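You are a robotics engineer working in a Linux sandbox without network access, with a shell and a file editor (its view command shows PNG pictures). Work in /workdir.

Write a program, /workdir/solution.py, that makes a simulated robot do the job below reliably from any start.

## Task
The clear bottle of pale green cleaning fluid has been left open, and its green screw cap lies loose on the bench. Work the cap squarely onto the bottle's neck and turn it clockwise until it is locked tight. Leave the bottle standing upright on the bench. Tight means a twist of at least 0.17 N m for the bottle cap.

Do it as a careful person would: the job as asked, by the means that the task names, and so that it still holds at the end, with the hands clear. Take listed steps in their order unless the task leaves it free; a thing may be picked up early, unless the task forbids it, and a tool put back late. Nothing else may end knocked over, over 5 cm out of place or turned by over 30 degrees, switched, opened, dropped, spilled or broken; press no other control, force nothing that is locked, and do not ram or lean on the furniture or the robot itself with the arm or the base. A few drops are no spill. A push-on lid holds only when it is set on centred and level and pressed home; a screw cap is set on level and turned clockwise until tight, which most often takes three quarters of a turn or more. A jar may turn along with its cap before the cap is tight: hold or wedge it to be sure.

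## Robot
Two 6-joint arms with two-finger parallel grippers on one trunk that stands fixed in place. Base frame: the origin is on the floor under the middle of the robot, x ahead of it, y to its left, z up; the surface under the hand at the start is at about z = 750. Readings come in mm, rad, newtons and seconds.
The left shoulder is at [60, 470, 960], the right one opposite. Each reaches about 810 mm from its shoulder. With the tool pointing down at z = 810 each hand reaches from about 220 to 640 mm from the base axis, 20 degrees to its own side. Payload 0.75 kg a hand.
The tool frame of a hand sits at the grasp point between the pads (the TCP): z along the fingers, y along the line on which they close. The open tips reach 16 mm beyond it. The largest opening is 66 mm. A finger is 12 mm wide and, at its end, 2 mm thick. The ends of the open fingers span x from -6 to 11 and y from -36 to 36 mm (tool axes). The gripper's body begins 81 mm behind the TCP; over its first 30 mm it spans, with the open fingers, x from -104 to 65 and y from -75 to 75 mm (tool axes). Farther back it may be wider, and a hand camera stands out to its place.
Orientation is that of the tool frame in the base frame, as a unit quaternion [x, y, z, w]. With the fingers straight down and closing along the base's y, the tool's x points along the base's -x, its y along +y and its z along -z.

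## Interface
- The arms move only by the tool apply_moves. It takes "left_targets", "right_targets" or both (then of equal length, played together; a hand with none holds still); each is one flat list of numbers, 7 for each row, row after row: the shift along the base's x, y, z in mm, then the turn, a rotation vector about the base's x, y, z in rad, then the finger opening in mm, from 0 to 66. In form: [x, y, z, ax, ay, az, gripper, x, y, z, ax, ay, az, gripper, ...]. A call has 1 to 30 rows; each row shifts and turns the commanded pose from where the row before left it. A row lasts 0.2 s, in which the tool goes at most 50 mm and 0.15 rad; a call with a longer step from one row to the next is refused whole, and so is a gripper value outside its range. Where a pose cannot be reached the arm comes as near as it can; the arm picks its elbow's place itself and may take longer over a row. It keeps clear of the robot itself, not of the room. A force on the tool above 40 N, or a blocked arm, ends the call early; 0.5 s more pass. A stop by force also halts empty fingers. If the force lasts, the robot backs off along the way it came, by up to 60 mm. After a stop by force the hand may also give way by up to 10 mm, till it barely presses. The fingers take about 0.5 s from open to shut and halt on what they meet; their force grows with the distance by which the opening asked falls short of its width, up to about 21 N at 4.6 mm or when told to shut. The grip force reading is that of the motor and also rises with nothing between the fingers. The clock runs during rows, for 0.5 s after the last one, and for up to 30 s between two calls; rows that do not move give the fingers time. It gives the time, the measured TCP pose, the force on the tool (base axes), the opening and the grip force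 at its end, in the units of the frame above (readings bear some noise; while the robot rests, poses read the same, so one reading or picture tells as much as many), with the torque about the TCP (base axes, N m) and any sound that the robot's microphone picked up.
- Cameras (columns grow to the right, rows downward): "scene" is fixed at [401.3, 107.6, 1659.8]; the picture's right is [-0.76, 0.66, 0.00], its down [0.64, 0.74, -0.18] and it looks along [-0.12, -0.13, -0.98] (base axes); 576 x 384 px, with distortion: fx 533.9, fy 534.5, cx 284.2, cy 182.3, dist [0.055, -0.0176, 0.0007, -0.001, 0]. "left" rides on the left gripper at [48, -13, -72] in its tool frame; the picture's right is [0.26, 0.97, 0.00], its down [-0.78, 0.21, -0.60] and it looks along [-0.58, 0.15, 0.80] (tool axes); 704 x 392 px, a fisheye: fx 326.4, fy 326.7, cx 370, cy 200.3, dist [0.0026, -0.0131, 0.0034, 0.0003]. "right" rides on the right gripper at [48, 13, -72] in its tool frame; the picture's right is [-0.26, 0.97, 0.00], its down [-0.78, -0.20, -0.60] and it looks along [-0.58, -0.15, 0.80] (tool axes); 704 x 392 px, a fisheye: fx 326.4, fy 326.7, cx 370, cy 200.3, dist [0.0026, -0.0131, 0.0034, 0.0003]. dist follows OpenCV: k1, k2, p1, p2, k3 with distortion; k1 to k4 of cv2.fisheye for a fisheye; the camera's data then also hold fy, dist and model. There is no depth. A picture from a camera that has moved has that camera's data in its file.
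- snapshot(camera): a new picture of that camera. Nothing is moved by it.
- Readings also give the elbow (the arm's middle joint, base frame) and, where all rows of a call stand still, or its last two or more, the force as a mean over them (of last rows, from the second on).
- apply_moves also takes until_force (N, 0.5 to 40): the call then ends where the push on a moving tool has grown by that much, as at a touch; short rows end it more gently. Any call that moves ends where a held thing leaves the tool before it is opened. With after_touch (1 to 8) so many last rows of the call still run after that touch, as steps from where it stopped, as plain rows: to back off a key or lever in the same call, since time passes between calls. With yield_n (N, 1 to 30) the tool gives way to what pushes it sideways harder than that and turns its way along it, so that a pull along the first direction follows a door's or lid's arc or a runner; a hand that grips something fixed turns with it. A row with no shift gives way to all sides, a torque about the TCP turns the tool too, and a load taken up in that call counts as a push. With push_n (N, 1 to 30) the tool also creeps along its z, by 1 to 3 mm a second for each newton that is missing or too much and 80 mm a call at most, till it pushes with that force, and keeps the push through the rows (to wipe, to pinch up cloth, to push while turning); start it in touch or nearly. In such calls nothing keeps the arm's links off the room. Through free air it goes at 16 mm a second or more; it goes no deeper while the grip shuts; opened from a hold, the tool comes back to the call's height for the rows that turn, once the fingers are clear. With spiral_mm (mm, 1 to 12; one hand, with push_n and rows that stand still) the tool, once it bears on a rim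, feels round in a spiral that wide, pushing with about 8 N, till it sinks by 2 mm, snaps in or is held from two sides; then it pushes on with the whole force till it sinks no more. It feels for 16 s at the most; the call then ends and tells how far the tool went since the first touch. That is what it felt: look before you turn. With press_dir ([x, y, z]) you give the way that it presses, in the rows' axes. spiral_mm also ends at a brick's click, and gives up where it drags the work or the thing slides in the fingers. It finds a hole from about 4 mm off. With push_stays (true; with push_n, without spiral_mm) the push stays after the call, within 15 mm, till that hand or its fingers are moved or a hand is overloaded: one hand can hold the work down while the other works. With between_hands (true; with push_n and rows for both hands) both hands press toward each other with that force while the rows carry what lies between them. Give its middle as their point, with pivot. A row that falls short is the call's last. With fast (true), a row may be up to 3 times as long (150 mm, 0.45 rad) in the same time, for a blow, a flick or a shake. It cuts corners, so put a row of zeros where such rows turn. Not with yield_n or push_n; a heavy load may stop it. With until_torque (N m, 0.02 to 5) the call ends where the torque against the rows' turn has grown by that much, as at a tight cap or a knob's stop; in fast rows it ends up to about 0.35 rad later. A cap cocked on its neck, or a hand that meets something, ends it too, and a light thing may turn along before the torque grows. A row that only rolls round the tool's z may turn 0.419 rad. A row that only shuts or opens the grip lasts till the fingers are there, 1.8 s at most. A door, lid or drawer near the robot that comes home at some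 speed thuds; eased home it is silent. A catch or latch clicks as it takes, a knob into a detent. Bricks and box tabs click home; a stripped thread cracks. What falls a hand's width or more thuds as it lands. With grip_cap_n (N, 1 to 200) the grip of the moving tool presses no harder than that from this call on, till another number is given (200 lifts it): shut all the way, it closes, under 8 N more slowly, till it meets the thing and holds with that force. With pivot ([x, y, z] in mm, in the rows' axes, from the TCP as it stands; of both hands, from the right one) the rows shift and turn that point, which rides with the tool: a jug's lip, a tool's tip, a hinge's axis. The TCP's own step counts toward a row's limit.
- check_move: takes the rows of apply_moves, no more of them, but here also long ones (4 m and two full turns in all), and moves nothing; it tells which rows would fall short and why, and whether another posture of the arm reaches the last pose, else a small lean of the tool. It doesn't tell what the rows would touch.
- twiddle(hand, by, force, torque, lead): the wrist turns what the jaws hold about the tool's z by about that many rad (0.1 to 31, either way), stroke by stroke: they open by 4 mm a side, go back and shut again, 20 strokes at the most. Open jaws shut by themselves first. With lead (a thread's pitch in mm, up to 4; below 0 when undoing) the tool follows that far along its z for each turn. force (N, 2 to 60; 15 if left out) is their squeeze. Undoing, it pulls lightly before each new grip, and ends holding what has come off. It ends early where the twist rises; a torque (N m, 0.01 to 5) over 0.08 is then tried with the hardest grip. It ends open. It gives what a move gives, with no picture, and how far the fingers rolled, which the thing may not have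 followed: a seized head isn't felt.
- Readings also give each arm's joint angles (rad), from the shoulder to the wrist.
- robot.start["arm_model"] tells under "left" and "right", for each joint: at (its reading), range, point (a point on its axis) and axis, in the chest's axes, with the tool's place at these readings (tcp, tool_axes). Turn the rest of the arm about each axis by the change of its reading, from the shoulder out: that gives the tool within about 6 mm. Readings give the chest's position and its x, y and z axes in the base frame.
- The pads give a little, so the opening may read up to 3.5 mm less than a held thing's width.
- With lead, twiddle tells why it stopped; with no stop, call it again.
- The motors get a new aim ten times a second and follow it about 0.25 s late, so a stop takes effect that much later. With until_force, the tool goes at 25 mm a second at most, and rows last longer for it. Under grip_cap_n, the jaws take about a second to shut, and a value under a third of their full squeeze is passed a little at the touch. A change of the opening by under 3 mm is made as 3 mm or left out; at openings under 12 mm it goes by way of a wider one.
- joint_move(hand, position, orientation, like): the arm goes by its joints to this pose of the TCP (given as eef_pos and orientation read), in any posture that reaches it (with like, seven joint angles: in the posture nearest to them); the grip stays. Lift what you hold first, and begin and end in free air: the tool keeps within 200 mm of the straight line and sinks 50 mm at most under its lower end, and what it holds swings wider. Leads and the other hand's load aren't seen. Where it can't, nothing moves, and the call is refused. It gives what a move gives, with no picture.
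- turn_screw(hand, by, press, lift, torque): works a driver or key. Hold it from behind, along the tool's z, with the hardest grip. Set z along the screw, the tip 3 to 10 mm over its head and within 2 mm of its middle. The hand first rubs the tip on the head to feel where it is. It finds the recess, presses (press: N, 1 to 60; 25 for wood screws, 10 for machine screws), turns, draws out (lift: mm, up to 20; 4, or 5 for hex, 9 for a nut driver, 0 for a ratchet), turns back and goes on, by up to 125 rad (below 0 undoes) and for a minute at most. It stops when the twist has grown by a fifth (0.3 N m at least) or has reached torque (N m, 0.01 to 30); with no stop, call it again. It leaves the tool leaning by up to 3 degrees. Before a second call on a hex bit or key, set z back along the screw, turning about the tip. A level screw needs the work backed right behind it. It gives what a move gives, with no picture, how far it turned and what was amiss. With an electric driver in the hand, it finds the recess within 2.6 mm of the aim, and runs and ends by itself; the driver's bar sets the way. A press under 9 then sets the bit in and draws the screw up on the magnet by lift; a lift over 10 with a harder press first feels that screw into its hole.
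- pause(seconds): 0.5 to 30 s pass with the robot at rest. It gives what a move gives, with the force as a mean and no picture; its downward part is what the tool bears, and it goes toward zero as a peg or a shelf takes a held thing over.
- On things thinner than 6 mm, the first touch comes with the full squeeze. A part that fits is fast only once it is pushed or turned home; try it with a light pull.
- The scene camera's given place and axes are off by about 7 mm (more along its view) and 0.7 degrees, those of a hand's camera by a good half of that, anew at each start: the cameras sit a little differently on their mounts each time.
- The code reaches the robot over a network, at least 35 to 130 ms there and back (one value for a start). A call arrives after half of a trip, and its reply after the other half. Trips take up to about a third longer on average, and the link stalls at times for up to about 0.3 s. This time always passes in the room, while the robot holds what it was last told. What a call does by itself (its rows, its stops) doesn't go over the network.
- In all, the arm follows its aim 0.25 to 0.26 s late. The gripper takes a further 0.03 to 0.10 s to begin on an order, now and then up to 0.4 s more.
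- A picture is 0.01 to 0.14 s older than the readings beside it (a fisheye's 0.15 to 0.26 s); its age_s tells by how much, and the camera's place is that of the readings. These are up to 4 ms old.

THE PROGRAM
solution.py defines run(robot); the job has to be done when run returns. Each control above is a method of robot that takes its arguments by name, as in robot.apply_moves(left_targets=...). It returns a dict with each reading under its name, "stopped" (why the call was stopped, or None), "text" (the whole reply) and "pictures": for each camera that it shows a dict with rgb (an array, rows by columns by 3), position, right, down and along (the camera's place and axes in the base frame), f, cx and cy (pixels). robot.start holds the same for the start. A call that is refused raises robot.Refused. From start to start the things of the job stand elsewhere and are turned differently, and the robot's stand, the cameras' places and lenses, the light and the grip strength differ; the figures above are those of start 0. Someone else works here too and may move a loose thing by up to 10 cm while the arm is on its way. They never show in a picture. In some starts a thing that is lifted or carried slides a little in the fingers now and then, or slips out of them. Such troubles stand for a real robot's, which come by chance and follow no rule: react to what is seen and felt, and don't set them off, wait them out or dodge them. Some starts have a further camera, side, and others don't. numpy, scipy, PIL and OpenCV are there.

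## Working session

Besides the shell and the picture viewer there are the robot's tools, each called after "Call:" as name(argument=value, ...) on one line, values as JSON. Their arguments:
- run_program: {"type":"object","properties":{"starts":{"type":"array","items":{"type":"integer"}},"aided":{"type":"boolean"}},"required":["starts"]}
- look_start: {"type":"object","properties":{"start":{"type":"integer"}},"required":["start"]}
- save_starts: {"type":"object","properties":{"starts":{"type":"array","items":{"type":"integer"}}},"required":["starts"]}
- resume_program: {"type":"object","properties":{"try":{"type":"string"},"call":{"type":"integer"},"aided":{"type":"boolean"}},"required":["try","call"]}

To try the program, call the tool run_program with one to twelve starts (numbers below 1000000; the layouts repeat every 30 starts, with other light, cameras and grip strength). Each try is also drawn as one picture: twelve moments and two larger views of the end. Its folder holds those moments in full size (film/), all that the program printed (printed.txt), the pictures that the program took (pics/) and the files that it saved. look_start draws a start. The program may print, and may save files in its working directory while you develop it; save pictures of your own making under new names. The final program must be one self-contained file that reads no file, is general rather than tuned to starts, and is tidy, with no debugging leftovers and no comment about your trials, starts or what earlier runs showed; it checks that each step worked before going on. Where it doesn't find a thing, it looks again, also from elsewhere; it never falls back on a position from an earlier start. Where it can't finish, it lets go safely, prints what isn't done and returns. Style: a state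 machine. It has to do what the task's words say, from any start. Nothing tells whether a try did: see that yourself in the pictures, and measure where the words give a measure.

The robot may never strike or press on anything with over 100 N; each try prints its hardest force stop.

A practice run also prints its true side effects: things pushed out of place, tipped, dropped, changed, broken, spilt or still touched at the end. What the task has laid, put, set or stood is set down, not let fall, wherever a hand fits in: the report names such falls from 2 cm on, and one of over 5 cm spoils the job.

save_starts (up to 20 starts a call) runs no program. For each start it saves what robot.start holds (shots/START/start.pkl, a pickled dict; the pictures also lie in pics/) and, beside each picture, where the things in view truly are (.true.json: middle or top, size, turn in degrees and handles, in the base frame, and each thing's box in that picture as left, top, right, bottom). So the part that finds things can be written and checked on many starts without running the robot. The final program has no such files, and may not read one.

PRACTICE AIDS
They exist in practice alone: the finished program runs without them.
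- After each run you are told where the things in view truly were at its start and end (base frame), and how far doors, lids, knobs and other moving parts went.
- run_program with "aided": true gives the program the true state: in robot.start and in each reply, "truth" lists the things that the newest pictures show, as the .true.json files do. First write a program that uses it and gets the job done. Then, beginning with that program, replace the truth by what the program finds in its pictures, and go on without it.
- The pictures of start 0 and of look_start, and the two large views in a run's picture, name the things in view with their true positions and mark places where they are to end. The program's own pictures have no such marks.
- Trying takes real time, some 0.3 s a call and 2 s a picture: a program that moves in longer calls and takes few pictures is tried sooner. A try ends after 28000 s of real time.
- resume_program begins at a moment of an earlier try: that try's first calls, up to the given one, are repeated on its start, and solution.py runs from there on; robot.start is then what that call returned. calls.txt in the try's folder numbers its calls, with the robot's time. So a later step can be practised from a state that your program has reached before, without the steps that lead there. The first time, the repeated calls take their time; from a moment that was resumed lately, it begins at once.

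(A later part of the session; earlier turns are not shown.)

```bash
cd /workdir && wc -l src/*.py && cat mk.sh && cat src/a_vision.py
```

```text
  281 src/a_vision.py
  247 src/b_arm.py
  257 src/c_job.py
   41 src/e2.py
   24 src/e3.py
   12 src/e4.py
    9 src/e5.py
   17 src/e6.py
  275 src/old_a_vision.py
  206 src/old_b_arm.py
    8 src/s10.py
   37 src/z_debug.py
 1414 total
cd /workdir/src; cat a_vision.py b_arm.py $@ z_debug.py > ../solution.py; python3 -m py_compile ../solution.py
"""Screw the loose green cap onto the bottle of cleaning fluid."""
from collections import namedtuple
from itertools import combinations

import cv2
import numpy as np
from scipy.ndimage import map_coordinates
from scipy.optimize import least_squares
from scipy.spatial.transform import Rotation

# Lengths are in mm, angles in rad, forces in N and torques in N m.
BENCH_Z = 750.0
BOTTLE_RADIUS, BOTTLE_HEIGHT = 32.0, 178.0
Part = namedtuple("Part", "radius height level solid")
CAP = Part(16.65, 15.2, 8.0, True)
RING = Part(16.85, 1.2, 160.0, False)
Sighting = namedtuple("Sighting", "centre axis share")
OPEN, SHUT = 66.0, 0.0
TIP_REACH = 16.0

X, Y, Z = np.eye(3)
DEG = np.pi / 180
STILL = np.zeros(6)
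LEVERS = np.array([1, 1, 1, 200, 200, 200])     # makes a step's turn comparable with its shift


# ---------------------------------------------------------------- geometry

def norm(v):
    return np.linalg.norm(v, axis=-1)


def unit(v):
    return v / np.maximum(norm(v), 1e-9)[..., None]


def turn(rotvec):
    return Rotation.from_rotvec(rotvec).as_matrix()


def rotvec(matrix):
    return Rotation.from_matrix(matrix).as_rotvec()


def angle(a, b):
    return float(np.arccos(np.clip(unit(a) @ unit(b), -1, 1)))


def align(a, b):
    """The smallest turn that takes direction a to direction b."""
    return turn(unit(np.cross(a, b)) * angle(a, b))


def at_height(point, z):
    return np.array([point[0], point[1], z], float)


def spokes(axis, count):
    """Unit vectors spread evenly round an axis."""
    u = unit(np.cross(axis, Y if abs(axis[1]) < 0.9 else X))
    a = np.arange(count)[:, None] * 2 * np.pi / count
    return np.cos(a) * u + np.sin(a) * np.cross(axis, u)


def lattice(*steps):
    return np.stack(np.meshgrid(*steps), -1).reshape(-1, len(steps))


def tamed(misses):
    """Residuals for a least squares fit in which outliers count little."""
    return 0.5 * np.sign(misses) * np.sqrt(np.log1p(misses ** 2))


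def attitude(azimuth, pitch, roll=0.0):
    """Tool axes for fingers that point along azimuth, pitch below the horizontal."""
    return turn(Z * azimuth) @ turn(Y * (pitch + np.pi / 2)) @ turn(Z * roll)


class Pose(namedtuple("Pose", "p R")):
    """A place and a rotation matrix whose columns are the axes."""

    def __matmul__(self, other):
        return Pose(self.at(other.p), self.R @ other.R)

    def at(self, local):
        return self.p + np.asarray(local, float) @ self.R.T

    def inverse(self):
        return Pose(-self.p @ self.R, self.R.T)

    def shifted(self, shift):
        return Pose(self.p + shift, self.R)

    def rolled(self, roll):
        return Pose(self.p, self.R @ turn(Z * roll))

    def step_to(self, other):
        """The shift and the turn, in base axes, that lead to another pose."""
        return np.append(other.p - self.p, rotvec(other.R @ self.R.T))

    def stepped(self, step):
        return Pose(self.p + step[:3], turn(step[3:]) @ self.R)


# ------------------------------------------------------------------ vision

class View:
    """A picture together with its camera's lens and pose."""

    def __init__(self, picture):
        axes = np.array([picture["right"], picture["down"], picture["along"]]).T
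        self.pose = Pose(np.array(picture["position"], float), turn(rotvec(axes)))
        self.focal = np.array([picture["f"], picture.get("fy", picture["f"])])
        self.centre = np.array([picture["cx"], picture["cy"]])
        self.dist = np.array(picture.get("dist", np.zeros(5)), float)
        self.fisheye = picture.get("model") == "fisheye"
        self.rgb = np.ascontiguousarray(picture["rgb"], np.uint8)
        smooth = cv2.GaussianBlur(self.rgb.astype(np.float32), (0, 0), 0.7)
        r, g, b = self.channels = np.moveaxis(smooth + 8, 2, 0)
        self.light = smooth.max(2)
        self.green = np.log(g / np.maximum(r, b))
        self.chroma = g - np.maximum(r, b)

    def scale(self, points):
        """Pixels to the mm at these points."""
        return self.focal[0] / norm(points - self.pose.p)

    def _distort(self, xy):
        k = self.dist
        r2 = (xy ** 2).sum(-1, keepdims=True)
        if self.fisheye:
            return xy * (1 + r2 * (k[0] + r2 * (k[1] + r2 * (k[2] + r2 * k[3]))))
        skew = k[[3, 2]]
        return xy * (1 + r2 * (k[0] + r2 * (k[1] + r2 * k[4])) + 2 * (xy @ skew)[..., None]) + r2 * skew

    def project(self, points):
        local = self.pose.inverse().at(points)
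        xy, depth = local[..., :2], local[..., 2]
        if self.fisheye:
            xy = unit(xy) * np.arctan2(norm(xy), depth)[..., None]
        else:
            xy = xy / np.maximum(depth, norm(xy))[..., None]
        return self._distort(xy) * self.focal + self.centre

    def bearings(self, pixels):
        """Sight lines through pixels, in the camera's axes."""
        xy = goal = (np.asarray(pixels, float) - self.centre) / self.focal
        for _ in range(8):
            xy = xy + goal - self._distort(xy)
        r = norm(xy)[..., None]
        if self.fisheye:
            return np.concatenate([unit(xy) * np.sin(r), np.cos(r)], -1)
        return unit(np.concatenate([xy, np.ones_like(r)], -1))

    def on_plane(self, pixels, z):
        rays = self.bearings(pixels) @ self.pose.R.T
        length = (z - self.pose.p[2]) / (rays[..., 2] + 1e-9)
        return self.pose.p + rays * np.where(length > 0, length, 1e5)[..., None]

    @staticmethod
    def sample(image, pixels):
        """Image values at pixels; NaN outside the picture."""
        return map_coordinates(image, [pixels[..., 1], pixels[..., 0]], order=1, cval=np.nan)


def edge_offsets(profiles, steps, contrast):
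    """Where each profile passes half way from its first level to its last; NaN if it doesn't."""
    first, last = profiles[:, :3].mean(1), profiles[:, -3:].mean(1)
    found = np.full(len(profiles), np.nan)
    for i in np.flatnonzero(last - first > contrast):
        rise = profiles[i] - (first[i] + last[i]) / 2
        k = int(np.argmin(np.cumsum(rise)[:-1]))
        found[i] = np.interp(0, rise[k:k + 2], steps[k:k + 2])
    return found


def silhouette(view, part, centre, axis, count):
    """Pixels along the outline of a part (or of many, for many centres) and their outward normals."""
    out = spokes(axis, count)
    centre = centre[..., None, :]
    sight = centre + part.radius * out - view.pose.p
    end = np.where(((sight * out).sum(-1) < 0) == (sight @ axis < 0), -0.5, 0.5)
    hub = centre + end[..., None] * part.height * axis
    pixels = view.project(hub + part.radius * out)
    along = view.project(hub + part.radius * out + 0.1 * np.cross(axis, out)) - pixels
    normal = unit(along[..., ::-1] * [1, -1])
    return pixels, normal * np.sign((normal * (pixels - view.project(hub))).sum(-1, keepdims=True))


def likeness(view, part, centres, axis):
    """How much of a green outline shows where the part would have it, for each of the centres."""
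    pixels, normal = silhouette(view, part, centres, axis, 24)
    step = normal * np.maximum(1.5 * view.scale(centres), 1.0)[:, None, None]
    rim, outside = view.sample(view.green, pixels - step), view.sample(view.green, pixels + 1.7 * step)
    score = np.nan_to_num(np.clip((rim - outside) / 0.15, -0.3, 1)).mean(1)
    inner = 0.4 * pixels + 0.6 * view.project(centres)[:, None]
    filled = (view.sample(view.chroma, inner) > 0.7 * np.maximum(view.sample(view.chroma, pixels - step), 8)).mean(1)
    return score * np.minimum(2 * (filled if part.solid else 1 - filled), 1)


def green_edges(view, pixels, normal, reach):
    """Where green ends along each normal, within reach of its pixel; NaN if it doesn't."""
    steps = np.arange(-reach - 2, reach + 2.1, 0.5)
    lines = pixels[:, None] + steps[:, None] * normal[:, None]
    colour = np.stack([view.sample(channel, lines) for channel in view.channels], -1)
    green = view.sample(view.green, lines)
    ending = np.clip((green[:, :-8] - green[:, 8:] - np.maximum(green[:, 8:] - 0.1, 0)) / 0.1, 0, 1)
    strength = np.nan_to_num(norm(colour[:, 5:-3] - colour[:, 3:-5]) * ending)
    peak = steps[4 + strength.argmax(1)]
    weight = strength ** 2 * (np.abs(steps[4:-4] - peak[:, None]) < 1.6) + 1e-9
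    offset = np.where(strength.max(1) > 6, weight @ steps[4:-4] / weight.sum(1), np.nan)
    return pixels + offset[:, None] * normal


def likeliest(view, part, centres, axis):
    batches = np.array_split(centres, len(centres) // 3000 + 1)
    scores = np.concatenate([likeness(view, part, batch, axis) for batch in batches])
    return centres[np.argmax(scores)], scores.max()


def fit_part(views, part, centre, axis, shifts, tilts=()):
    """Fit the part's outline to its edges in the views; shifts and tilts are the guess's likely errors."""
    guess = np.append(centre, axis)
    leeway = np.array([(*shift, 0, 0, 0) for shift in shifts] + [(0, 0, 0, *tilt) for tilt in tilts])

    def outlines(x):
        place = guess + x @ leeway
        return [silhouette(view, part, place[:3], unit(place[3:]), 72) for view in views]

    def misses(x, edges):
        return np.concatenate([((edge - pixels) * normal).sum(1) / max(0.15 * view.scale(centre), 0.35)
                               for view, edge, (pixels, normal) in zip(views, edges, outlines(x))])

    def cost(x, edges):
        return np.append(tamed(np.nan_to_num(misses(x, edges))), x)

    x = np.zeros(len(leeway))
    for reach in (3.5, 2.5, 1.5):
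        edges = [green_edges(view, *line, max(reach * view.scale(centre), 2.0)) for view, line in zip(views, outlines(x))]
        x = least_squares(cost, x, args=(edges,), max_nfev=30).x
    place = guess + x @ leeway
    return Sighting(place[:3], unit(place[3:]), float((np.abs(misses(x, edges)) < 2.5).mean()))


def find_near(views, part, guess, axis, shifts, tilts=()):
    """A sighting of the part within about twice the likely errors of a guess, or None."""
    centre, score = likeliest(views[-1], part, guess + lattice(*[np.linspace(-2, 2, 15)] * 3) @ shifts, axis)
    seen = fit_part(views, part, centre, axis, shifts, tilts)
    TRACE("near", "cap" if part.solid else "ring", seen.centre, seen.axis / DEG, score, seen.share)
    return seen if score > 0.3 and seen.share > 0.4 else None


def find_on_bench(view, part):
    """The centre of the cap that lies flat, or of the standing bottle's ring, anywhere within reach; or None."""
    centres = lattice(np.arange(190, 660, 2.0), np.arange(-420, 420, 2.0), BENCH_Z + part.level)
    to_green = cv2.distanceTransform((view.green < 0.12).astype(np.uint8), cv2.DIST_L2, 3)
    centres = centres[view.sample(to_green, view.project(centres)) < view.scale(centres) * part.radius]
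    if not len(centres):
        return None
    centre, score = likeliest(view, part, centres, Z)
    if not view.fisheye:
        TRACE("scene", "cap" if part.solid else "ring", centre, score)
        return centre if score > (0.75 if part.solid else 0.4) else None
    seen = fit_part([view], part, centre, Z, np.diag([30, 30, 3]))
    TRACE("found", "cap" if part.solid else "ring", seen.centre, score, seen.share)
    return seen.centre if score > 0.45 and seen.share > 0.6 else None


def bottle_stripe(view, bottle):
    """The colours along the side of the held bottle that faces the camera, one for each mm."""
    towards = unit(bottle.inverse().at(view.pose.p) * [1, 1, 0])
    side = BOTTLE_RADIUS * turn(np.linspace(-0.4, 0.4, 15)[:, None] * Z) @ towards
    pixels = view.project(bottle.at(side + np.arange(-130.0, -30.0)[:, None, None] * Z))
    return np.stack([view.sample(view.green, pixels) * 3, view.sample(np.log(view.light + 8), pixels)], -1).mean(1)


def slid_by(before, after):
    """How far a stripe has shifted downward, in mm."""
    before, after = (np.nan_to_num(stripe[2:] - stripe[:-2]) for stripe in (before, after))
    shifts = np.arange(-5, 31)
    return shifts[np.argmax([(before * np.roll(after, shift, 0)).sum() for shift in shifts])]
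```

```bash
cd /workdir && cat src/b_arm.py
```

```text
# -------------------------------------------------------------------- arms

class Trouble(Exception):
    """A step did not work out."""


class Arm:
    """One arm, moved and read in true poses: its readings corrected by a calibration."""

    JOINTS = [0, 1, 3, 4, 5, 6]
    LEAST_BEND = 0.45
    # How far friction keeps each moving joint behind its command (the shoulder at a reach of 500 mm).
    LAG = np.array([2, 21, 8, 2, 3, 2]) * 1e-3
    # Likely size of the errors: six joint zeros, then the camera mount's turn and shift.
    SPREAD = np.array([0.7 * DEG] * 3 + [3 * DEG] * 3 + [0.35 * DEG] * 3 + [3.5] * 3)
    # Straight parts of an open finger's outline, in tool axes: from, to, and the way out of the finger.
    FINGER_EDGES = np.array([[(1, 33, 15.8), (5, 33, 15.8), (0, -0.8, 0.6)],
                             [(8.3, 38, 12), (13.8, 38, -4), (1, 0, 0)]])

    def __init__(self, robot, side, readings):
        self.robot, self.side, self.readings = robot, side, readings
        model = robot.start["arm_model"][side]
        chest = Pose(np.array(readings["chest position"]), np.array(readings["chest axes"]).T)
        self.zero = np.array(model["at"])[self.JOINTS]
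        self.limits = np.array(model["range"])[self.JOINTS].T
        self.points = chest.at(model["point"])[self.JOINTS]
        self.axes = unit(np.array(model["axis"])[self.JOINTS]) @ chest.R.T
        self.tool = chest @ Pose(np.array(model["tcp"]), turn(rotvec(np.array(model["tool_axes"]).T)))
        self.shoulder = self.points[1]
        self.errors = np.zeros(12)
        self.grip = OPEN

    def read(self, name):
        return np.array(self.readings[f"{self.side}_{name}"], float)

    @property
    def joints(self):
        """The joint readings, refined by the finer reading of the tool's pose."""
        q = self.read("joint angles")[self.JOINTS]
        pose, jacobian = self.forward(q)
        return q + self.joint_step(jacobian, pose.step_to(self.read_pose))

    @property
    def read_pose(self):
        return Pose(self.read("eef_pos"), Rotation.from_quat(self.read("orientation")).as_matrix())

    @property
    def pose(self):
        return self.forward(self.joints + self.errors[:6])[0]

    def azimuth(self, point):
        return np.arctan2(point[1] - self.shoulder[1], point[0] - self.shoulder[0])

    def forward(self, q):
        """The tool's pose and the Jacobian at joint angles q."""
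        chain, axes, points = Pose(np.zeros(3), np.eye(3)), [], []
        for axis, point, R in zip(self.axes, self.points, turn(self.axes * (q - self.zero)[:, None])):
            axes.append(chain.R @ axis)
            points.append(chain.at(point))
            chain = chain @ Pose(point - R @ point, R)
        pose = chain @ self.tool
        return pose, np.hstack([np.cross(axes, pose.p - points), axes]).T

    @staticmethod
    def joint_step(jacobian, step):
        weighted = jacobian.T * LEVERS ** 2
        return np.linalg.solve(weighted @ jacobian + 25 * np.eye(6), weighted @ step)

    def solve_from(self, q, goal):
        """Joint readings near q that put the tool truly at goal; None if there are none."""
        for _ in range(40):
            pose, jacobian = self.forward(q + self.errors[:6])
            miss = pose.step_to(goal)
            if norm(miss * LEVERS) < 0.02:
                break
            step = self.joint_step(jacobian, miss)
            q = np.clip(q + step * min(1, 0.5 / np.abs(step).max()), *self.limits)
        return q if norm(miss * LEVERS) < 2 else None

    def solve(self, goal):
        """The posture for goal in which the forearm is least rolled; None if it is out of reach."""
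        found = [self.solve_from(np.array([self.zero[0], 0.3, 1.4, 0.0, bend, 0.0]), goal) for bend in (1, -1)]
        return min((q for q in found if q is not None), key=lambda q: abs(q[3]), default=None)

    def can_reach(self, goal):
        q = self.solve(goal)
        if q is None or q[2] < self.LEAST_BEND:
            return False
        row = [*map(float, self.read_pose.step_to(self.forward(q)[0])), self.grip]
        return "fall short" not in self.robot.check_move(**{f"{self.side}_targets": row})["text"]

    def call(self, control, **arguments):
        reply = getattr(self.robot, control)(**arguments)
        self.readings.update(reply)
        return reply

    def play(self, steps, **options):
        """Run rows; give the reason if they were stopped."""
        for first in range(0, len(steps), 30):
            rows = [float(value) for step in steps[first:first + 30] for value in (*step, self.grip)]
            stopped = self.call("apply_moves", **{f"{self.side}_targets": rows}, **options)["stopped"]
            if stopped:
                return stopped
        return None

    def move(self, goal, pace=20.0):
        """Move straight towards goal, pace mm a row.

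        Each joint's command runs ahead by what friction takes; at the end it comes back, lest the joint creep on."""
        start, q = self.pose, self.joints
        end = self.solve(goal)
        roll = end[5] - q[5] if end is not None and abs(end[5] - q[5]) > 2 else 0.0
        step = start.step_to(goal.rolled(-roll))
        count = int(max(norm(step[:3]) / pace, (norm(step[3:]) + abs(roll)) / 0.1)) + 1
        lag = self.LAG * [1, norm((start.at(-100 * Z) - self.shoulder)[:2]) / 500, 1, 1, 1, 1]
        lead, aims = np.zeros(6), [q]
        for share in np.arange(1, count + 1) / count:
            ahead = self.solve_from(q, start.stepped(step * share).rolled(roll * share))
            if ahead is None:
                raise Trouble(f"the {self.side} hand cannot reach {np.round(goal.p)}")
            q, lead = ahead, np.clip(lead + 15 * (ahead - q), -lag, lag)
            aims.append(q + lead)
        poses = [self.forward(aim)[0] for aim in aims + [q + lead, q, q]]
        stopped = self.play([a.step_to(b) for a, b in zip(poses, poses[1:])])
        if stopped:
            raise Trouble(stopped)
        TRACE("      miss", -self.pose.step_to(goal) * [1, 1, 1, 1 / DEG, 1 / DEG, 1 / DEG], "of", step[:3])

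    def lower(self, depth):
        """Lower the hand by depth, or till it bears lightly on something; tell whether it does."""
        goal, strain = self.pose.shifted(-depth * Z), 0.0
        while self.pose.p[2] > goal.p[2] + 1 and strain < 9:
            aim = Pose(at_height(goal.p, max(self.pose.p[2] - 5, goal.p[2] - 1)), goal.R)
            self.move(aim, 2.6)
            strain += self.pose.p[2] - aim.p[2]
        return strain >= 9

    def go(self, goal, within=8.0, pace=20.0):
        """Move to goal, and make up for the soft joints till the tool is within so many mm."""
        for _ in range(6):
            self.move(goal, pace)
            miss = self.pose.step_to(goal)
            if norm(miss[:3]) < within and norm(miss[3:]) < (0.5 + 0.5 * within) * DEG:
                return
        if norm(miss[:3]) > within + 4:
            raise Trouble(f"the {self.side} hand does not get to {np.round(goal.p)}")

    def swing(self, goal):
        """Go to goal by the joints, for large changes of the wrist's posture."""
        q = self.solve(goal)
        if q is None:
            raise Trouble(f"the {self.side} hand cannot reach {np.round(goal.p)}")
        aim = self.forward(q)[0]
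        self.call("joint_move", hand=self.side, position=aim.p.tolist(),
                  orientation=Rotation.from_matrix(aim.R).as_quat().tolist(), like=np.insert(q, 2, 0).tolist())

        self.grip = opening
        self.play([STILL] * 4)

    def holds(self, width):
        return self.grip == SHUT and abs(self.read("width") - width) < 5

    def camera_fix(self, q, errors):
        """What takes the hand camera's given pose to its true one."""
        mount = Pose(errors[9:], turn(errors[6:9]))
        return self.forward(q + errors[:6])[0] @ mount @ self.forward(q)[0].inverse()

    def snapshot(self):
        self.call("pause", seconds=0.5)
        return View(self.robot.snapshot(camera=self.side)["pictures"][self.side])

    def look(self):
        view = self.snapshot()
        view.pose = self.camera_fix(self.joints, self.errors) @ view.pose
        return view

    def calibrate(self, shots):
        """Find the errors from (joints, view) pairs: sight lines to the same detail of the room
        have to meet, and the fingers have to show where they are."""
        first, second, rays_a, rays_b = match_details([view for _, view in shots])
        if len(first) < 150:
            return False
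        joints, lens = shots[0]
        mount = self.forward(joints)[0].inverse() @ lens.pose
        starts, ends, ways = np.concatenate([self.FINGER_EDGES, self.FINGER_EDGES * (1, -1, 1)]).swapaxes(0, 1)
        marks = np.linspace(starts, ends, 3)
        light = np.percentile([view.light for _, view in shots], 80, axis=0)

        def shown_at(x, points):
            errors = x * self.SPREAD
            return lens.project((lens.pose @ (Pose(errors[9:], turn(errors[6:9])) @ mount).inverse()).at(points))

        def ray_misses(x):
            p, R = map(np.array, zip(*(self.camera_fix(q, x * self.SPREAD) @ view.pose for q, view in shots)))
            a, b = np.einsum("nij,nj->ni", R[first], rays_a), np.einsum("nij,nj->ni", R[second], rays_b)
            base = unit(p[second] - p[first])
            across_a, across_b = np.cross(base, a), np.cross(base, b)
            return lens.focal[0] * (across_a * b).sum(1) / np.hypot(norm(across_a), norm(across_b))

        def misses(x, scale, edges, normal):
            rays = ray_misses(x) / scale
            fingers = np.nan_to_num(((shown_at(x, marks) - edges) * normal).sum(2)).ravel()
            return np.concatenate([tamed(rays), 3 * np.arcsinh(fingers / 3), x])

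        x = np.zeros(12)
        normal = unit((shown_at(x, ends) - shown_at(x, starts))[:, ::-1] * [1, -1])
        normal *= np.sign(((shown_at(x, starts + ways) - shown_at(x, starts)) * normal).sum(1))[:, None]
        for scale, reach in ((6.0, 0), (2.0, 0), (0.7, 20), (0.7, 7)):
            steps = np.linspace(-reach, reach, 41)
            lines = shown_at(x, marks)[:, :, None] + steps[:, None] * normal[:, None]
            offsets = edge_offsets(View.sample(light, lines).reshape(-1, len(steps)), steps, 30)
            edges = shown_at(x, marks) + offsets.reshape(3, -1, 1) * normal
            fit = least_squares(misses, x, args=(scale, edges, normal), max_nfev=30)
            x = fit.x
            if reach: TRACE("fingers", offsets)
        doubt = np.sqrt(np.diag(np.linalg.inv(fit.jac.T @ fit.jac))) * self.SPREAD
        self.errors = x * self.SPREAD
        TRACE("cal", self.side, self.errors[:9] / DEG, self.errors[9:], "doubt", doubt[:6] / DEG, len(first), np.median(np.abs(ray_misses(x))))
        return np.median(np.abs(ray_misses(x))) < 0.8 and doubt[3:6].max() < 0.8 * DEG


def match_details(views):
    """Details seen in two views each: the views' numbers and the sight lines in camera axes."""
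    brightest = np.max([view.light for view in views], axis=0)
    room = cv2.erode((brightest > 110).astype(np.uint8), np.ones((13, 13)))
    sift = cv2.SIFT_create(1200, contrastThreshold=0.02, enable_precise_upscale=True)
    details = {}
    for i, view in enumerate(views):
        points, marks = sift.detectAndCompute(cv2.cvtColor(view.rgb, cv2.COLOR_RGB2GRAY), room)
        if len(points) > 20:
            details[i] = view.bearings([point.pt for point in points]), unit(np.sqrt(marks))
    matches = [(np.zeros(0, int), np.zeros(0, int), np.zeros((0, 3)), np.zeros((0, 3)))]
    for i, j in combinations(details, 2):
        gaps = np.sqrt(np.maximum(2 - 2 * details[i][1] @ details[j][1].T, 0))
        nearest, two = gaps.argmin(1), np.partition(gaps, 1, axis=1)
        clear = (two[:, 0] < 0.8 * two[:, 1]) & (gaps.argmin(0)[nearest] == np.arange(len(gaps)))
        a, b = details[i][0][clear], details[j][0][nearest[clear]]
        if len(a) < 20:
            continue
        _, fits = cv2.findEssentialMat(a[:, :2] / a[:, 2:], b[:, :2] / b[:, 2:], np.eye(3), cv2.RANSAC, 0.999, 0.005)
        if fits is not None and fits.sum() >= 18:
            keep = np.flatnonzero(fits)
            matches.append((np.full(len(keep), i), np.full(len(keep), j), a[keep], b[keep]))
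    return [np.concatenate(column) for column in zip(*matches)]
```

```bash
cd /workdir && cat src/c_job.py && cat src/z_debug.py && cat o.sh tr.py view.py lib.py
```

```text
# --------------------------------------------------------------------- job

# Viewpoints for calibrating each arm: place, then azimuth, pitch and roll in degrees.
TOURS = {
    "right": [((330, -200, 990), 0, 88, 40), ((400, -130, 1000), 20, 60, 80), ((330, -260, 1020), -20, 62, -20),
              ((420, -220, 985), 15, 75, 10), ((310, -130, 1040), -20, 50, 45), ((390, -150, 985), 0, 85, 75),
              ((320, -220, 985), 0, 88, 5)],
    "left": [((340, 140, 1000), 0, 88, -55), ((390, 60, 1000), -20, 62, -80), ((300, 170, 1040), 20, 65, -5),
             ((400, 130, 990), 0, 82, -10), ((310, 60, 1030), 15, 48, -40), ((400, 90, 1050), -15, 40, -25),
             ((300, 200, 1010), 0, 85, -10)]}
WORK_SPOT = np.array([375.0, -70.0, BENCH_Z])       # where both hands reach well
GRIP_LEVEL, GRIP_PITCH = 76.0, 17 * DEG
NECK_LENGTH = 18.0
SEATED_CAP, TIGHT_CAP = 16.5, 13.5      # the cap's centre above the ring
THREAD_LEAD = 3.5 / (2 * np.pi)
LOOSE = 48.0
TIGHT_TORQUE = 0.17
HAND_BODY = lattice(np.linspace(-116, 65, 10), np.linspace(-75, 75, 9), [-81])


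class Job:
    def __init__(self, robot):
        self.robot = robot
        readings = dict(robot.start)
        self.left, self.right = Arm(robot, "left", readings), Arm(robot, "right", readings)
        self.ring_in_hand = None
        self.cap_in_hand = None
        self.neck = None

    def scene(self):
        return View(self.robot.snapshot(camera="scene")["pictures"]["scene"])

    def viewpoints(self, arm):
        for place, azimuth, pitch, roll in TOURS[arm.side]:
            yield Pose(np.array(place, float), attitude(arm.azimuth(place) + azimuth * DEG, pitch * DEG, roll * DEG))

    def locate(self, arm, part):
        for look in (arm.look, self.scene):
            centre = find_on_bench(look(), part)
            if centre is not None:
                return centre
        raise Trouble("not found")

    @property
    def bottle(self):
        """The held bottle's pose, with its origin in the ring."""
        return self.left.pose @ self.ring_in_hand

    def calibrate(self):
        for arm in (self.right, self.left):
            shots = []
            for viewpoint in self.viewpoints(arm):
                arm.move(viewpoint, 25)
                shots.append((arm.joints, arm.snapshot()))
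            TRACE("calibrated", arm.calibrate(shots))
        return self.grip_bottle

    def side_grip(self, ring):
        for offset in (0, 15, 30, 45):
            azimuth = self.left.azimuth(ring) - offset * DEG
            grip = Pose(ring - Z * (RING.level - GRIP_LEVEL), attitude(azimuth, GRIP_PITCH))
            back = -turn(Z * azimuth) @ X
            if self.left.can_reach(grip) and self.left.can_reach(grip.shifted(75 * back - 10 * Z)):
                return grip, back
        raise Trouble("the bottle is out of reach")

    def grip_bottle(self):
        left = self.left
        ring = self.locate(left, RING)
        above = Pose(ring, attitude(left.azimuth(ring), 75 * DEG))
        left.go(Pose(above.at([25, 0, -100]), above.R))
        ring = find_on_bench(left.look(), RING)
        if ring is None or norm(ring - above.p) > 40:
            return self.grip_bottle
        grip, back = self.side_grip(ring)
        left.swing(Pose(at_height(grip.p + 70 * back, 1000), grip.R))
        self.close_on_bottle(ring)
        return self.pick_cap

    def close_on_bottle(self, ring):
        left = self.left
        grip, back = self.side_grip(ring)
        left.go(grip.shifted(65 * back), 3)
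        seen = find_near([left.look()], RING, ring, Z, np.diag([8, 8, 2]))
        if seen is None:
            raise Trouble("bottle moved")
        grip = grip.shifted(seen.centre - ring)
        for distance, within in ((36, 1.5), (18, 2.0), (2, 2.5)):
            left.go(grip.shifted(distance * back), within, 5)
        left.set_grip(SHUT)
        if not left.holds(2 * BOTTLE_RADIUS):
            raise Trouble("no bottle")
        self.ring_in_hand = left.pose.inverse() @ Pose(seen.centre, np.eye(3))
        self.standing_height = seen.centre[2]

    def cap_grip(self, cap, R):
        return Pose(cap - R @ [1.0, 0, 7.0] + 2.5 * Z, R)

    def cap_attitude(self, cap):
        right = self.right
        for pitch, roll in ((90, 0), (90, 40), (90, -40), (90, 80), (90, -80), (78, 0), (66, 0), (56, 0), (48, 0)):
            grip = self.cap_grip(cap, attitude(right.azimuth(cap), pitch * DEG, roll * DEG))
            room = norm((grip.at(HAND_BODY) - self.bottle.p)[:, :2]).min() - BOTTLE_RADIUS
            q = right.solve(grip)
            if room > 15 and q is not None and q[2] > 0.8 and right.can_reach(grip):
                TRACE("attitude", pitch, roll, room)
                return grip.R
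        raise Trouble("the cap is out of reach")

    def pick_cap(self):
        right = self.right
        cap = self.locate(right, CAP)
        R = self.cap_attitude(cap)
        for offset, within in (((40, 0, -140), 8), ((0, 0, -55), 3), ((0, 0, -24), 1.2)):
            right.go(self.cap_grip(cap, R).shifted(R @ offset), within, 20 if within > 2 else 8)
            seen = find_on_bench(right.look(), CAP)
            if seen is None or norm(seen - cap) > 30:
                right.go(right.pose.shifted(Z * (950 - right.pose.p[2])))
                return self.pick_cap
            cap = seen
        right.go(self.cap_grip(cap, R), 1.5, 5)
        right.set_grip(SHUT)
        self.cap_in_hand = Sighting(right.pose.inverse().at(cap) * [1, 0, 1], right.pose.R[2], 1.0)
        TRACE("expected", self.cap_in_hand.centre, self.cap_in_hand.axis / DEG)
        right.go(right.pose.shifted(20 * Z), 6, 6)
        self.check_cap(right.look())
        return self.carry_bottle

    def check_cap(self, view):
        hand, cap = self.right.pose, self.cap_in_hand
        axis = hand.R @ cap.axis
        seen = self.right.holds(2 * CAP.radius) and find_near(
            [view], CAP, hand.at(cap.centre), axis, hand.R.T * [[4], [1], [4]], [0.15 * np.cross(hand.R[:, 1], axis)])
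        if not seen:
            raise Trouble("the cap is not in the hand")
        self.cap_in_hand = Sighting(hand.inverse().at(seen.centre), seen.axis @ hand.R, seen.share)
        TRACE("in hand", self.cap_in_hand.centre, self.cap_in_hand.axis / DEG)

    def cap_at(self, centre):
        """The right hand's pose that holds the cap level with its centre here."""
        R = attitude(self.right.azimuth(centre), 90 * DEG)
        R = align(R @ self.cap_in_hand.axis, Z) @ R
        return Pose(centre - R @ self.cap_in_hand.centre, R)

    def bottle_at(self, ring):
        """The left hand's pose that holds the bottle upright with its ring here."""
        R = turn(Z * self.left.azimuth(ring))
        fingers = self.ring_in_hand.R[2]
        return Pose(ring, R @ turn(-Z * np.arctan2(fingers[1], fingers[0]))) @ self.ring_in_hand.inverse()

    def carry_bottle(self):
        left, right = self.left, self.right
        aside = WORK_SPOT + [25, -170, 40]
        right.go(Pose(aside, attitude(right.azimuth(aside), 90 * DEG)), 12)
        stripe = bottle_stripe(left.look(), self.bottle)
        start = self.bottle.p + 12 * Z
        spot = at_height(WORK_SPOT, start[2])
        left.go(self.bottle_at(start), 5, 4)
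        for ring in np.linspace(start, spot, int(norm(spot - start) / 35) + 2):
            if norm(ring - start):
                left.move(self.bottle_at(ring), 8)
            slid = slid_by(stripe, bottle_stripe(left.look(), self.bottle))
            TRACE("slid", slid)
            if abs(slid) > 3:
                break
        left.lower(25)
        TRACE("set down at", self.bottle.p - start + 12 * Z)
        if abs(slid) > 3:
            return self.regrip_bottle
        return self.seat_cap

    def regrip_bottle(self):
        left = self.left
        ring = at_height(self.bottle.p, self.standing_height)
        left.set_grip(OPEN)
        left.move(left.pose.shifted(-65 * unit(left.pose.R[:, 2] * [1, 1, 0])), 5)
        self.close_on_bottle(ring)
        return self.seat_cap if norm((ring - WORK_SPOT)[:2]) < 20 else self.carry_bottle

    def seat_cap(self):
        right = self.right
        over = self.cap_at(self.bottle.p + 52 * Z)
        right.go(Pose(at_height(right.pose.p, over.p[2] + 10), right.pose.R), 12)
        views = []
        for offset in ([-5, -48, 0], [-5, 48, 0]):
            right.go(over.shifted(attitude(right.azimuth(over.p), 90 * DEG) @ offset - 50 * over.R[:, 2] * [1, 1, 0]), 6)
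            views.append(right.look())
            if len(views) == 1:
                self.check_cap(views[0])
        for view in views:
            find_near([view], RING, self.bottle.p, self.bottle.R[:, 2], np.diag([9, 9, 4]))
        self.neck = neck = find_near(views, RING, self.bottle.p, self.bottle.R[:, 2], np.diag([9, 9, 4]))
        if neck is None:
            raise Trouble("no neck")
        touching = NECK_LENGTH + CAP.level
        right.go(self.cap_at(neck.centre + (touching + 16) * neck.axis), 4, 10)
        right.go(self.cap_at(neck.centre + (touching + 5) * neck.axis), 1.0, 3)
        right.look()
        def offset():
            return right.pose.at(self.cap_in_hand.centre) - neck.centre
        TRACE("OFFSET", offset())
        right.lower(offset()[2] - SEATED_CAP - 1)
        TRACE("OFFSET", offset())
        right.look()
        if offset()[2] > SEATED_CAP + 3:
            right.play([STILL] * 10, push_n=6, spiral_mm=4, press_dir=[0, 0, -1])
            TRACE("OFFSET", offset())
            right.look()
        if offset()[2] > SEATED_CAP + 4.5:
            return self.seat_cap
        right.set_grip(LOOSE)
        return self.screw_cap

    def screw_cap(self):
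        right, neck = self.right, self.neck
        cap = neck.centre + SEATED_CAP * neck.axis
        R = align(Z, neck.axis) @ attitude(right.azimuth(cap), 90 * DEG, -2.8)
        right.go(right.pose.shifted(25 * Z), 4, 6)
        right.go(Pose(cap + 28 * neck.axis, R), 2)
        seen = find_near([right.look()], CAP, cap, neck.axis, np.diag([3, 3, 4]))
        right.go(Pose(cap + 7 * neck.axis, R), 1.0, 4)
        right.set_grip(SHUT)
        right.look()
        torques = []
        while right.joints[5] < 2.65:
            rising = len(torques) > 2 and torques[-1] > np.median(torques[:6]) + 0.1
            step = 0.07 if rising else 0.29
            hand = right.pose
            right.move(Pose(hand.p - Z * (step * THREAD_LEAD + 2 * (not torques)), align(hand.R[:, 2], -neck.axis) @ hand.R).rolled(step))
            torques.append(right.read("moment")[2])
            if torques[-1] > 0.45:
                break
        TRACE("torques", np.array(torques))
        right.look()
        right.set_grip(LOOSE)
        return self.let_go if torques[-1] > 0.45 else self.screw_cap

    def let_go(self):
        left, right = self.left, self.right
        right.go(right.pose.shifted(60 * Z), 8, 8)
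        left.set_grip(OPEN)
        back = -unit(left.pose.R[:, 2] * [1, 1, 0])
        left.go(left.pose.shifted(70 * back), 8, 5)
        find_near([right.look()], CAP, self.neck.centre + TIGHT_CAP * Z, Z, np.diag([5, 5, 4]))
        return None


def run(robot):
    job = Job(robot)
    state = job.calibrate
    for _ in range(12):
        TRACE("=====", state.__name__)
        state = state()
        if state is None:
            break

# ---- debugging wrapper (not part of the final program)
import pickle as _pk, traceback as _tb, time as _time
_OUT=open('out.txt','w');_LOG=[]
def TRACE(*a):
    def f(x):
        if isinstance(x,(np.ndarray,float,np.floating)): return np.array2string(np.asarray(x,float),precision=2,suppress_small=True,max_line_width=300)
        return str(x)
    print(*[f(x) for x in a],file=_OUT,flush=True)
class _Spy:
    def __init__(s,r): s._r=r;s.start=r.start;s.Refused=r.Refused;s.last=dict(r.start);_LOG.append(('start',{},dict(r.start)))
    def __getattr__(s,name):
        def f(**kw):
            try: o=getattr(s._r,name)(**kw)
            except s.Refused as e: TRACE('REFUSED',name,e);raise
            _LOG.append((name,kw,{k:v for k,v in o.items() if k!='pictures' or name=='snapshot'}));n=len(_LOG)-1
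            if name=='snapshot':
                TRACE(f'#{n} snap',kw['camera'],*[(t['name'][-6:],t['centre'],t.get('yaw'),t.get('tilt'),*[(k,v) for k,v in t.items() if k not in('name','centre','size','yaw','tilt','foot_top_z','box')]) for t in o.get('truth',[]) if t['name'] in('bottle cap','cleaning fluid bottle')])
            elif name=='pause': pass
            elif name=='check_move': TRACE(f'#{n} check',o['text'][:150])
            else:
                hs=[kw['hand']] if 'hand' in kw else [h for h in('left','right') if h+'_targets' in kw] or ['right']
                for h in hs:
                    d=''
                    if h+'_targets' in kw:
                        r=np.reshape(kw[h+'_targets'],(-1,7));d='%dr [%s] [%s]'%(len(r),' '.join('%.1f'%v for v in r[:,:3].sum(0)),' '.join('%.1f'%v for v in r[:,3:6].sum(0)/DEG))
                    j=lambda v:'['+' '.join(str(x) for x in v)+']'
                    TRACE(f'#{n}',name[:5],h[0],d,*[f'{k}={v}' for k,v in kw.items() if not isinstance(v,(list,str))],'>',j(o[h+'_eef_pos']),'q7',o[h+'_joint angles'][6],'F',j(o[h+'_wrist_force']),'M',j(o[h+'_moment']),'w',o[h+'_width'],o[h+'_grasp_force'],'t',o['t'],o['stopped'] or '')
                ex=[l for l in o['text'].split('\n') if not l.startswith(('t:','left_','right_','chest','left joints allow','right joints allow'))]
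                if ex: TRACE('     ',ex)
            return o
        return f
_run=run
def run(robot):
    try: _run(_Spy(robot))
    except BaseException: TRACE(_tb.format_exc());raise
    finally: _pk.dump(_LOG,open('log.pkl','wb'));TRACE('cpu',_time.process_time())
# compact log: o.sh run [from-state]
sed -n "/===== ${2:-calibrate}/,\$p" /workdir/runs/$1/out.txt | grep -v -E "^#[0-9]+ (apply|check|joint)|^fingers|^  File|^    [a-z~]" | sed "s/('bottle', /B(/; s/('le cap', /C(/; s/\.0,/,/g; s/\.0]/]/g; s/  */ /g" | cut -c1-200
import sys,pickle
L=pickle.load(open(f'runs/{sys.argv[1]}/log.pkl','rb'))
for n in range(int(sys.argv[2]),min(int(sys.argv[3])+1,len(L))):
    nm,kw,o=L[n]
    if nm=='check_move': continue
    h='left' if 'left_targets' in kw or kw.get('hand')=='left' else 'right'
    print(n,nm[:5],o.get('t',''),h[0],o.get(h+'_eef_pos',''),o.get(h+'_wrist_force',''),o.get(h+'_width',''),*[(t['name'][-3:],[int(x) for x in t['centre']],int(t['yaw']),t['tilt']) for t in sorted(o.get('truth',[]),key=lambda t:t['name']) if t['name'] in('bottle cap','cleaning fluid bottle')])
import sys,pickle,numpy as np,cv2
# view.py run n1,n2,... [x0,y0,x1,y1,scale] [cols]
L=pickle.load(open(sys.argv[1]+'/log.pkl','rb'))
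S=[i for i,l in enumerate(L) if l[0]=='snapshot'];print(S)
ims=[]
crop=[float(x) for x in sys.argv[3].split(',')] if len(sys.argv)>3 else [0,0,704,392,1]
cols=int(sys.argv[4]) if len(sys.argv)>4 else 2
for n in map(int,sys.argv[2].split(',')):
    if n<0: n=S[n]
    for c,p in L[n][2]['pictures'].items():
        im=p['rgb'][:,:,::-1].copy();c2=np.zeros((392,704,3),np.uint8);h,w=im.shape[:2]
        if h>392: im=cv2.resize(im,(int(w*392/h),392));h,w=im.shape[:2]
        c2[:h,:w]=im;x0,y0,x1,y1=map(int,crop[:4]);c2=cv2.resize(c2[y0:y1,x0:x1],None,fx=crop[4],fy=crop[4],interpolation=cv2.INTER_CUBIC)
        cv2.putText(c2,str(n),(5,20),0,.7,(0,0,255),2);ims.append(c2)
while len(ims)%cols: ims.append(ims[0]*0)
cv2.imwrite('pics/v.png',np.vstack([np.hstack(ims[i:i+cols]) for i in range(0,len(ims),cols)]))
import pickle,sys,time,os
LAST=[];VERB=[0]
def TRACE(*a):
    LAST.append(a)
    if VERB[0]: print(*[np.round(x,2) if not isinstance(x,str) else x for x in a])
exec(open('/workdir/src/a_vision.py').read()+open('/workdir/src/b_arm.py').read())
np.set_printoptions(suppress=True,linewidth=250,precision=2)
class Run:
    def __init__(s,run,ncal={'right':7,'left':7},errors=None):
        s.L=L=pickle.load(open(f'/workdir/runs/{run}/log.pkl','rb'));s.start=L[0][2];s.rd=[];r={}
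        for l in L: r={**r,**l[2]};s.rd.append(r)
        s.arm={h:Arm(s,h,dict(s.start)) for h in('right','left')}
        f=f'/workdir/runs/{errors or run}/err.pkl'
        if os.path.exists(f): E=pickle.load(open(f,'rb'))
        else:
            for h,a in s.arm.items(): a.calibrate([(s.q(n,h),View(L[n][2]['pictures'][h])) for n in s.snaps(h)[:ncal[h]]])
            E={h:a.errors for h,a in s.arm.items()};pickle.dump(E,open(f,'wb'))
        for h in E: s.arm[h].errors=E[h]
    def snaps(s,h): return [i for i,l in enumerate(s.L) if l[0]=='snapshot' and l[1]['camera']==h]
    def q(s,n,h): s.arm[h].readings=s.rd[n];return s.arm[h].joints
    def pose(s,n,h): s.arm[h].readings=s.rd[n];return s.arm[h].pose
    def view(s,n):
        h=s.L[n][1]['camera'];v=View(s.L[n][2]['pictures'][h])
        if h in s.arm: v.pose=s.arm[h].camera_fix(s.q(n,h),s.arm[h].errors)@v.pose
        return v
    def truth(s,n,name):
        for t in s.rd[n].get('truth',[]):
            if name in t['name']: return t
def draw(items,f='pics/v.png',size=400,cols=4):
    ims=[]
    for v,part,c,ax in items:
        px,nm=silhouette(v,part,c,ax,72);m=v.project(c);r=v.scale(c)*26;k=size/(2*r)
        M=np.array([[k,0,size/2-k*m[0]],[0,k,size/2-k*m[1]]]);im=cv2.warpAffine(v.rgb[:,:,::-1],M,(size,size),flags=cv2.INTER_CUBIC)
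        e=green_edges(v,px,nm,max(1.5*v.scale(c),2))
        for P,col in((px,(255,0,255)),(e,(0,255,255))):
            for p in P:
                if np.isfinite(p).all(): cv2.circle(im,tuple(int(round(x*8)) for x in M@[*p,1]),10,col,-1,cv2.LINE_AA,3)
        ims.append(im)
    while len(ims)%cols: ims.append(ims[0]*0)
    cv2.imwrite(f,np.vstack([np.hstack(ims[i:i+cols]) for i in range(0,len(ims),cols)]))
```

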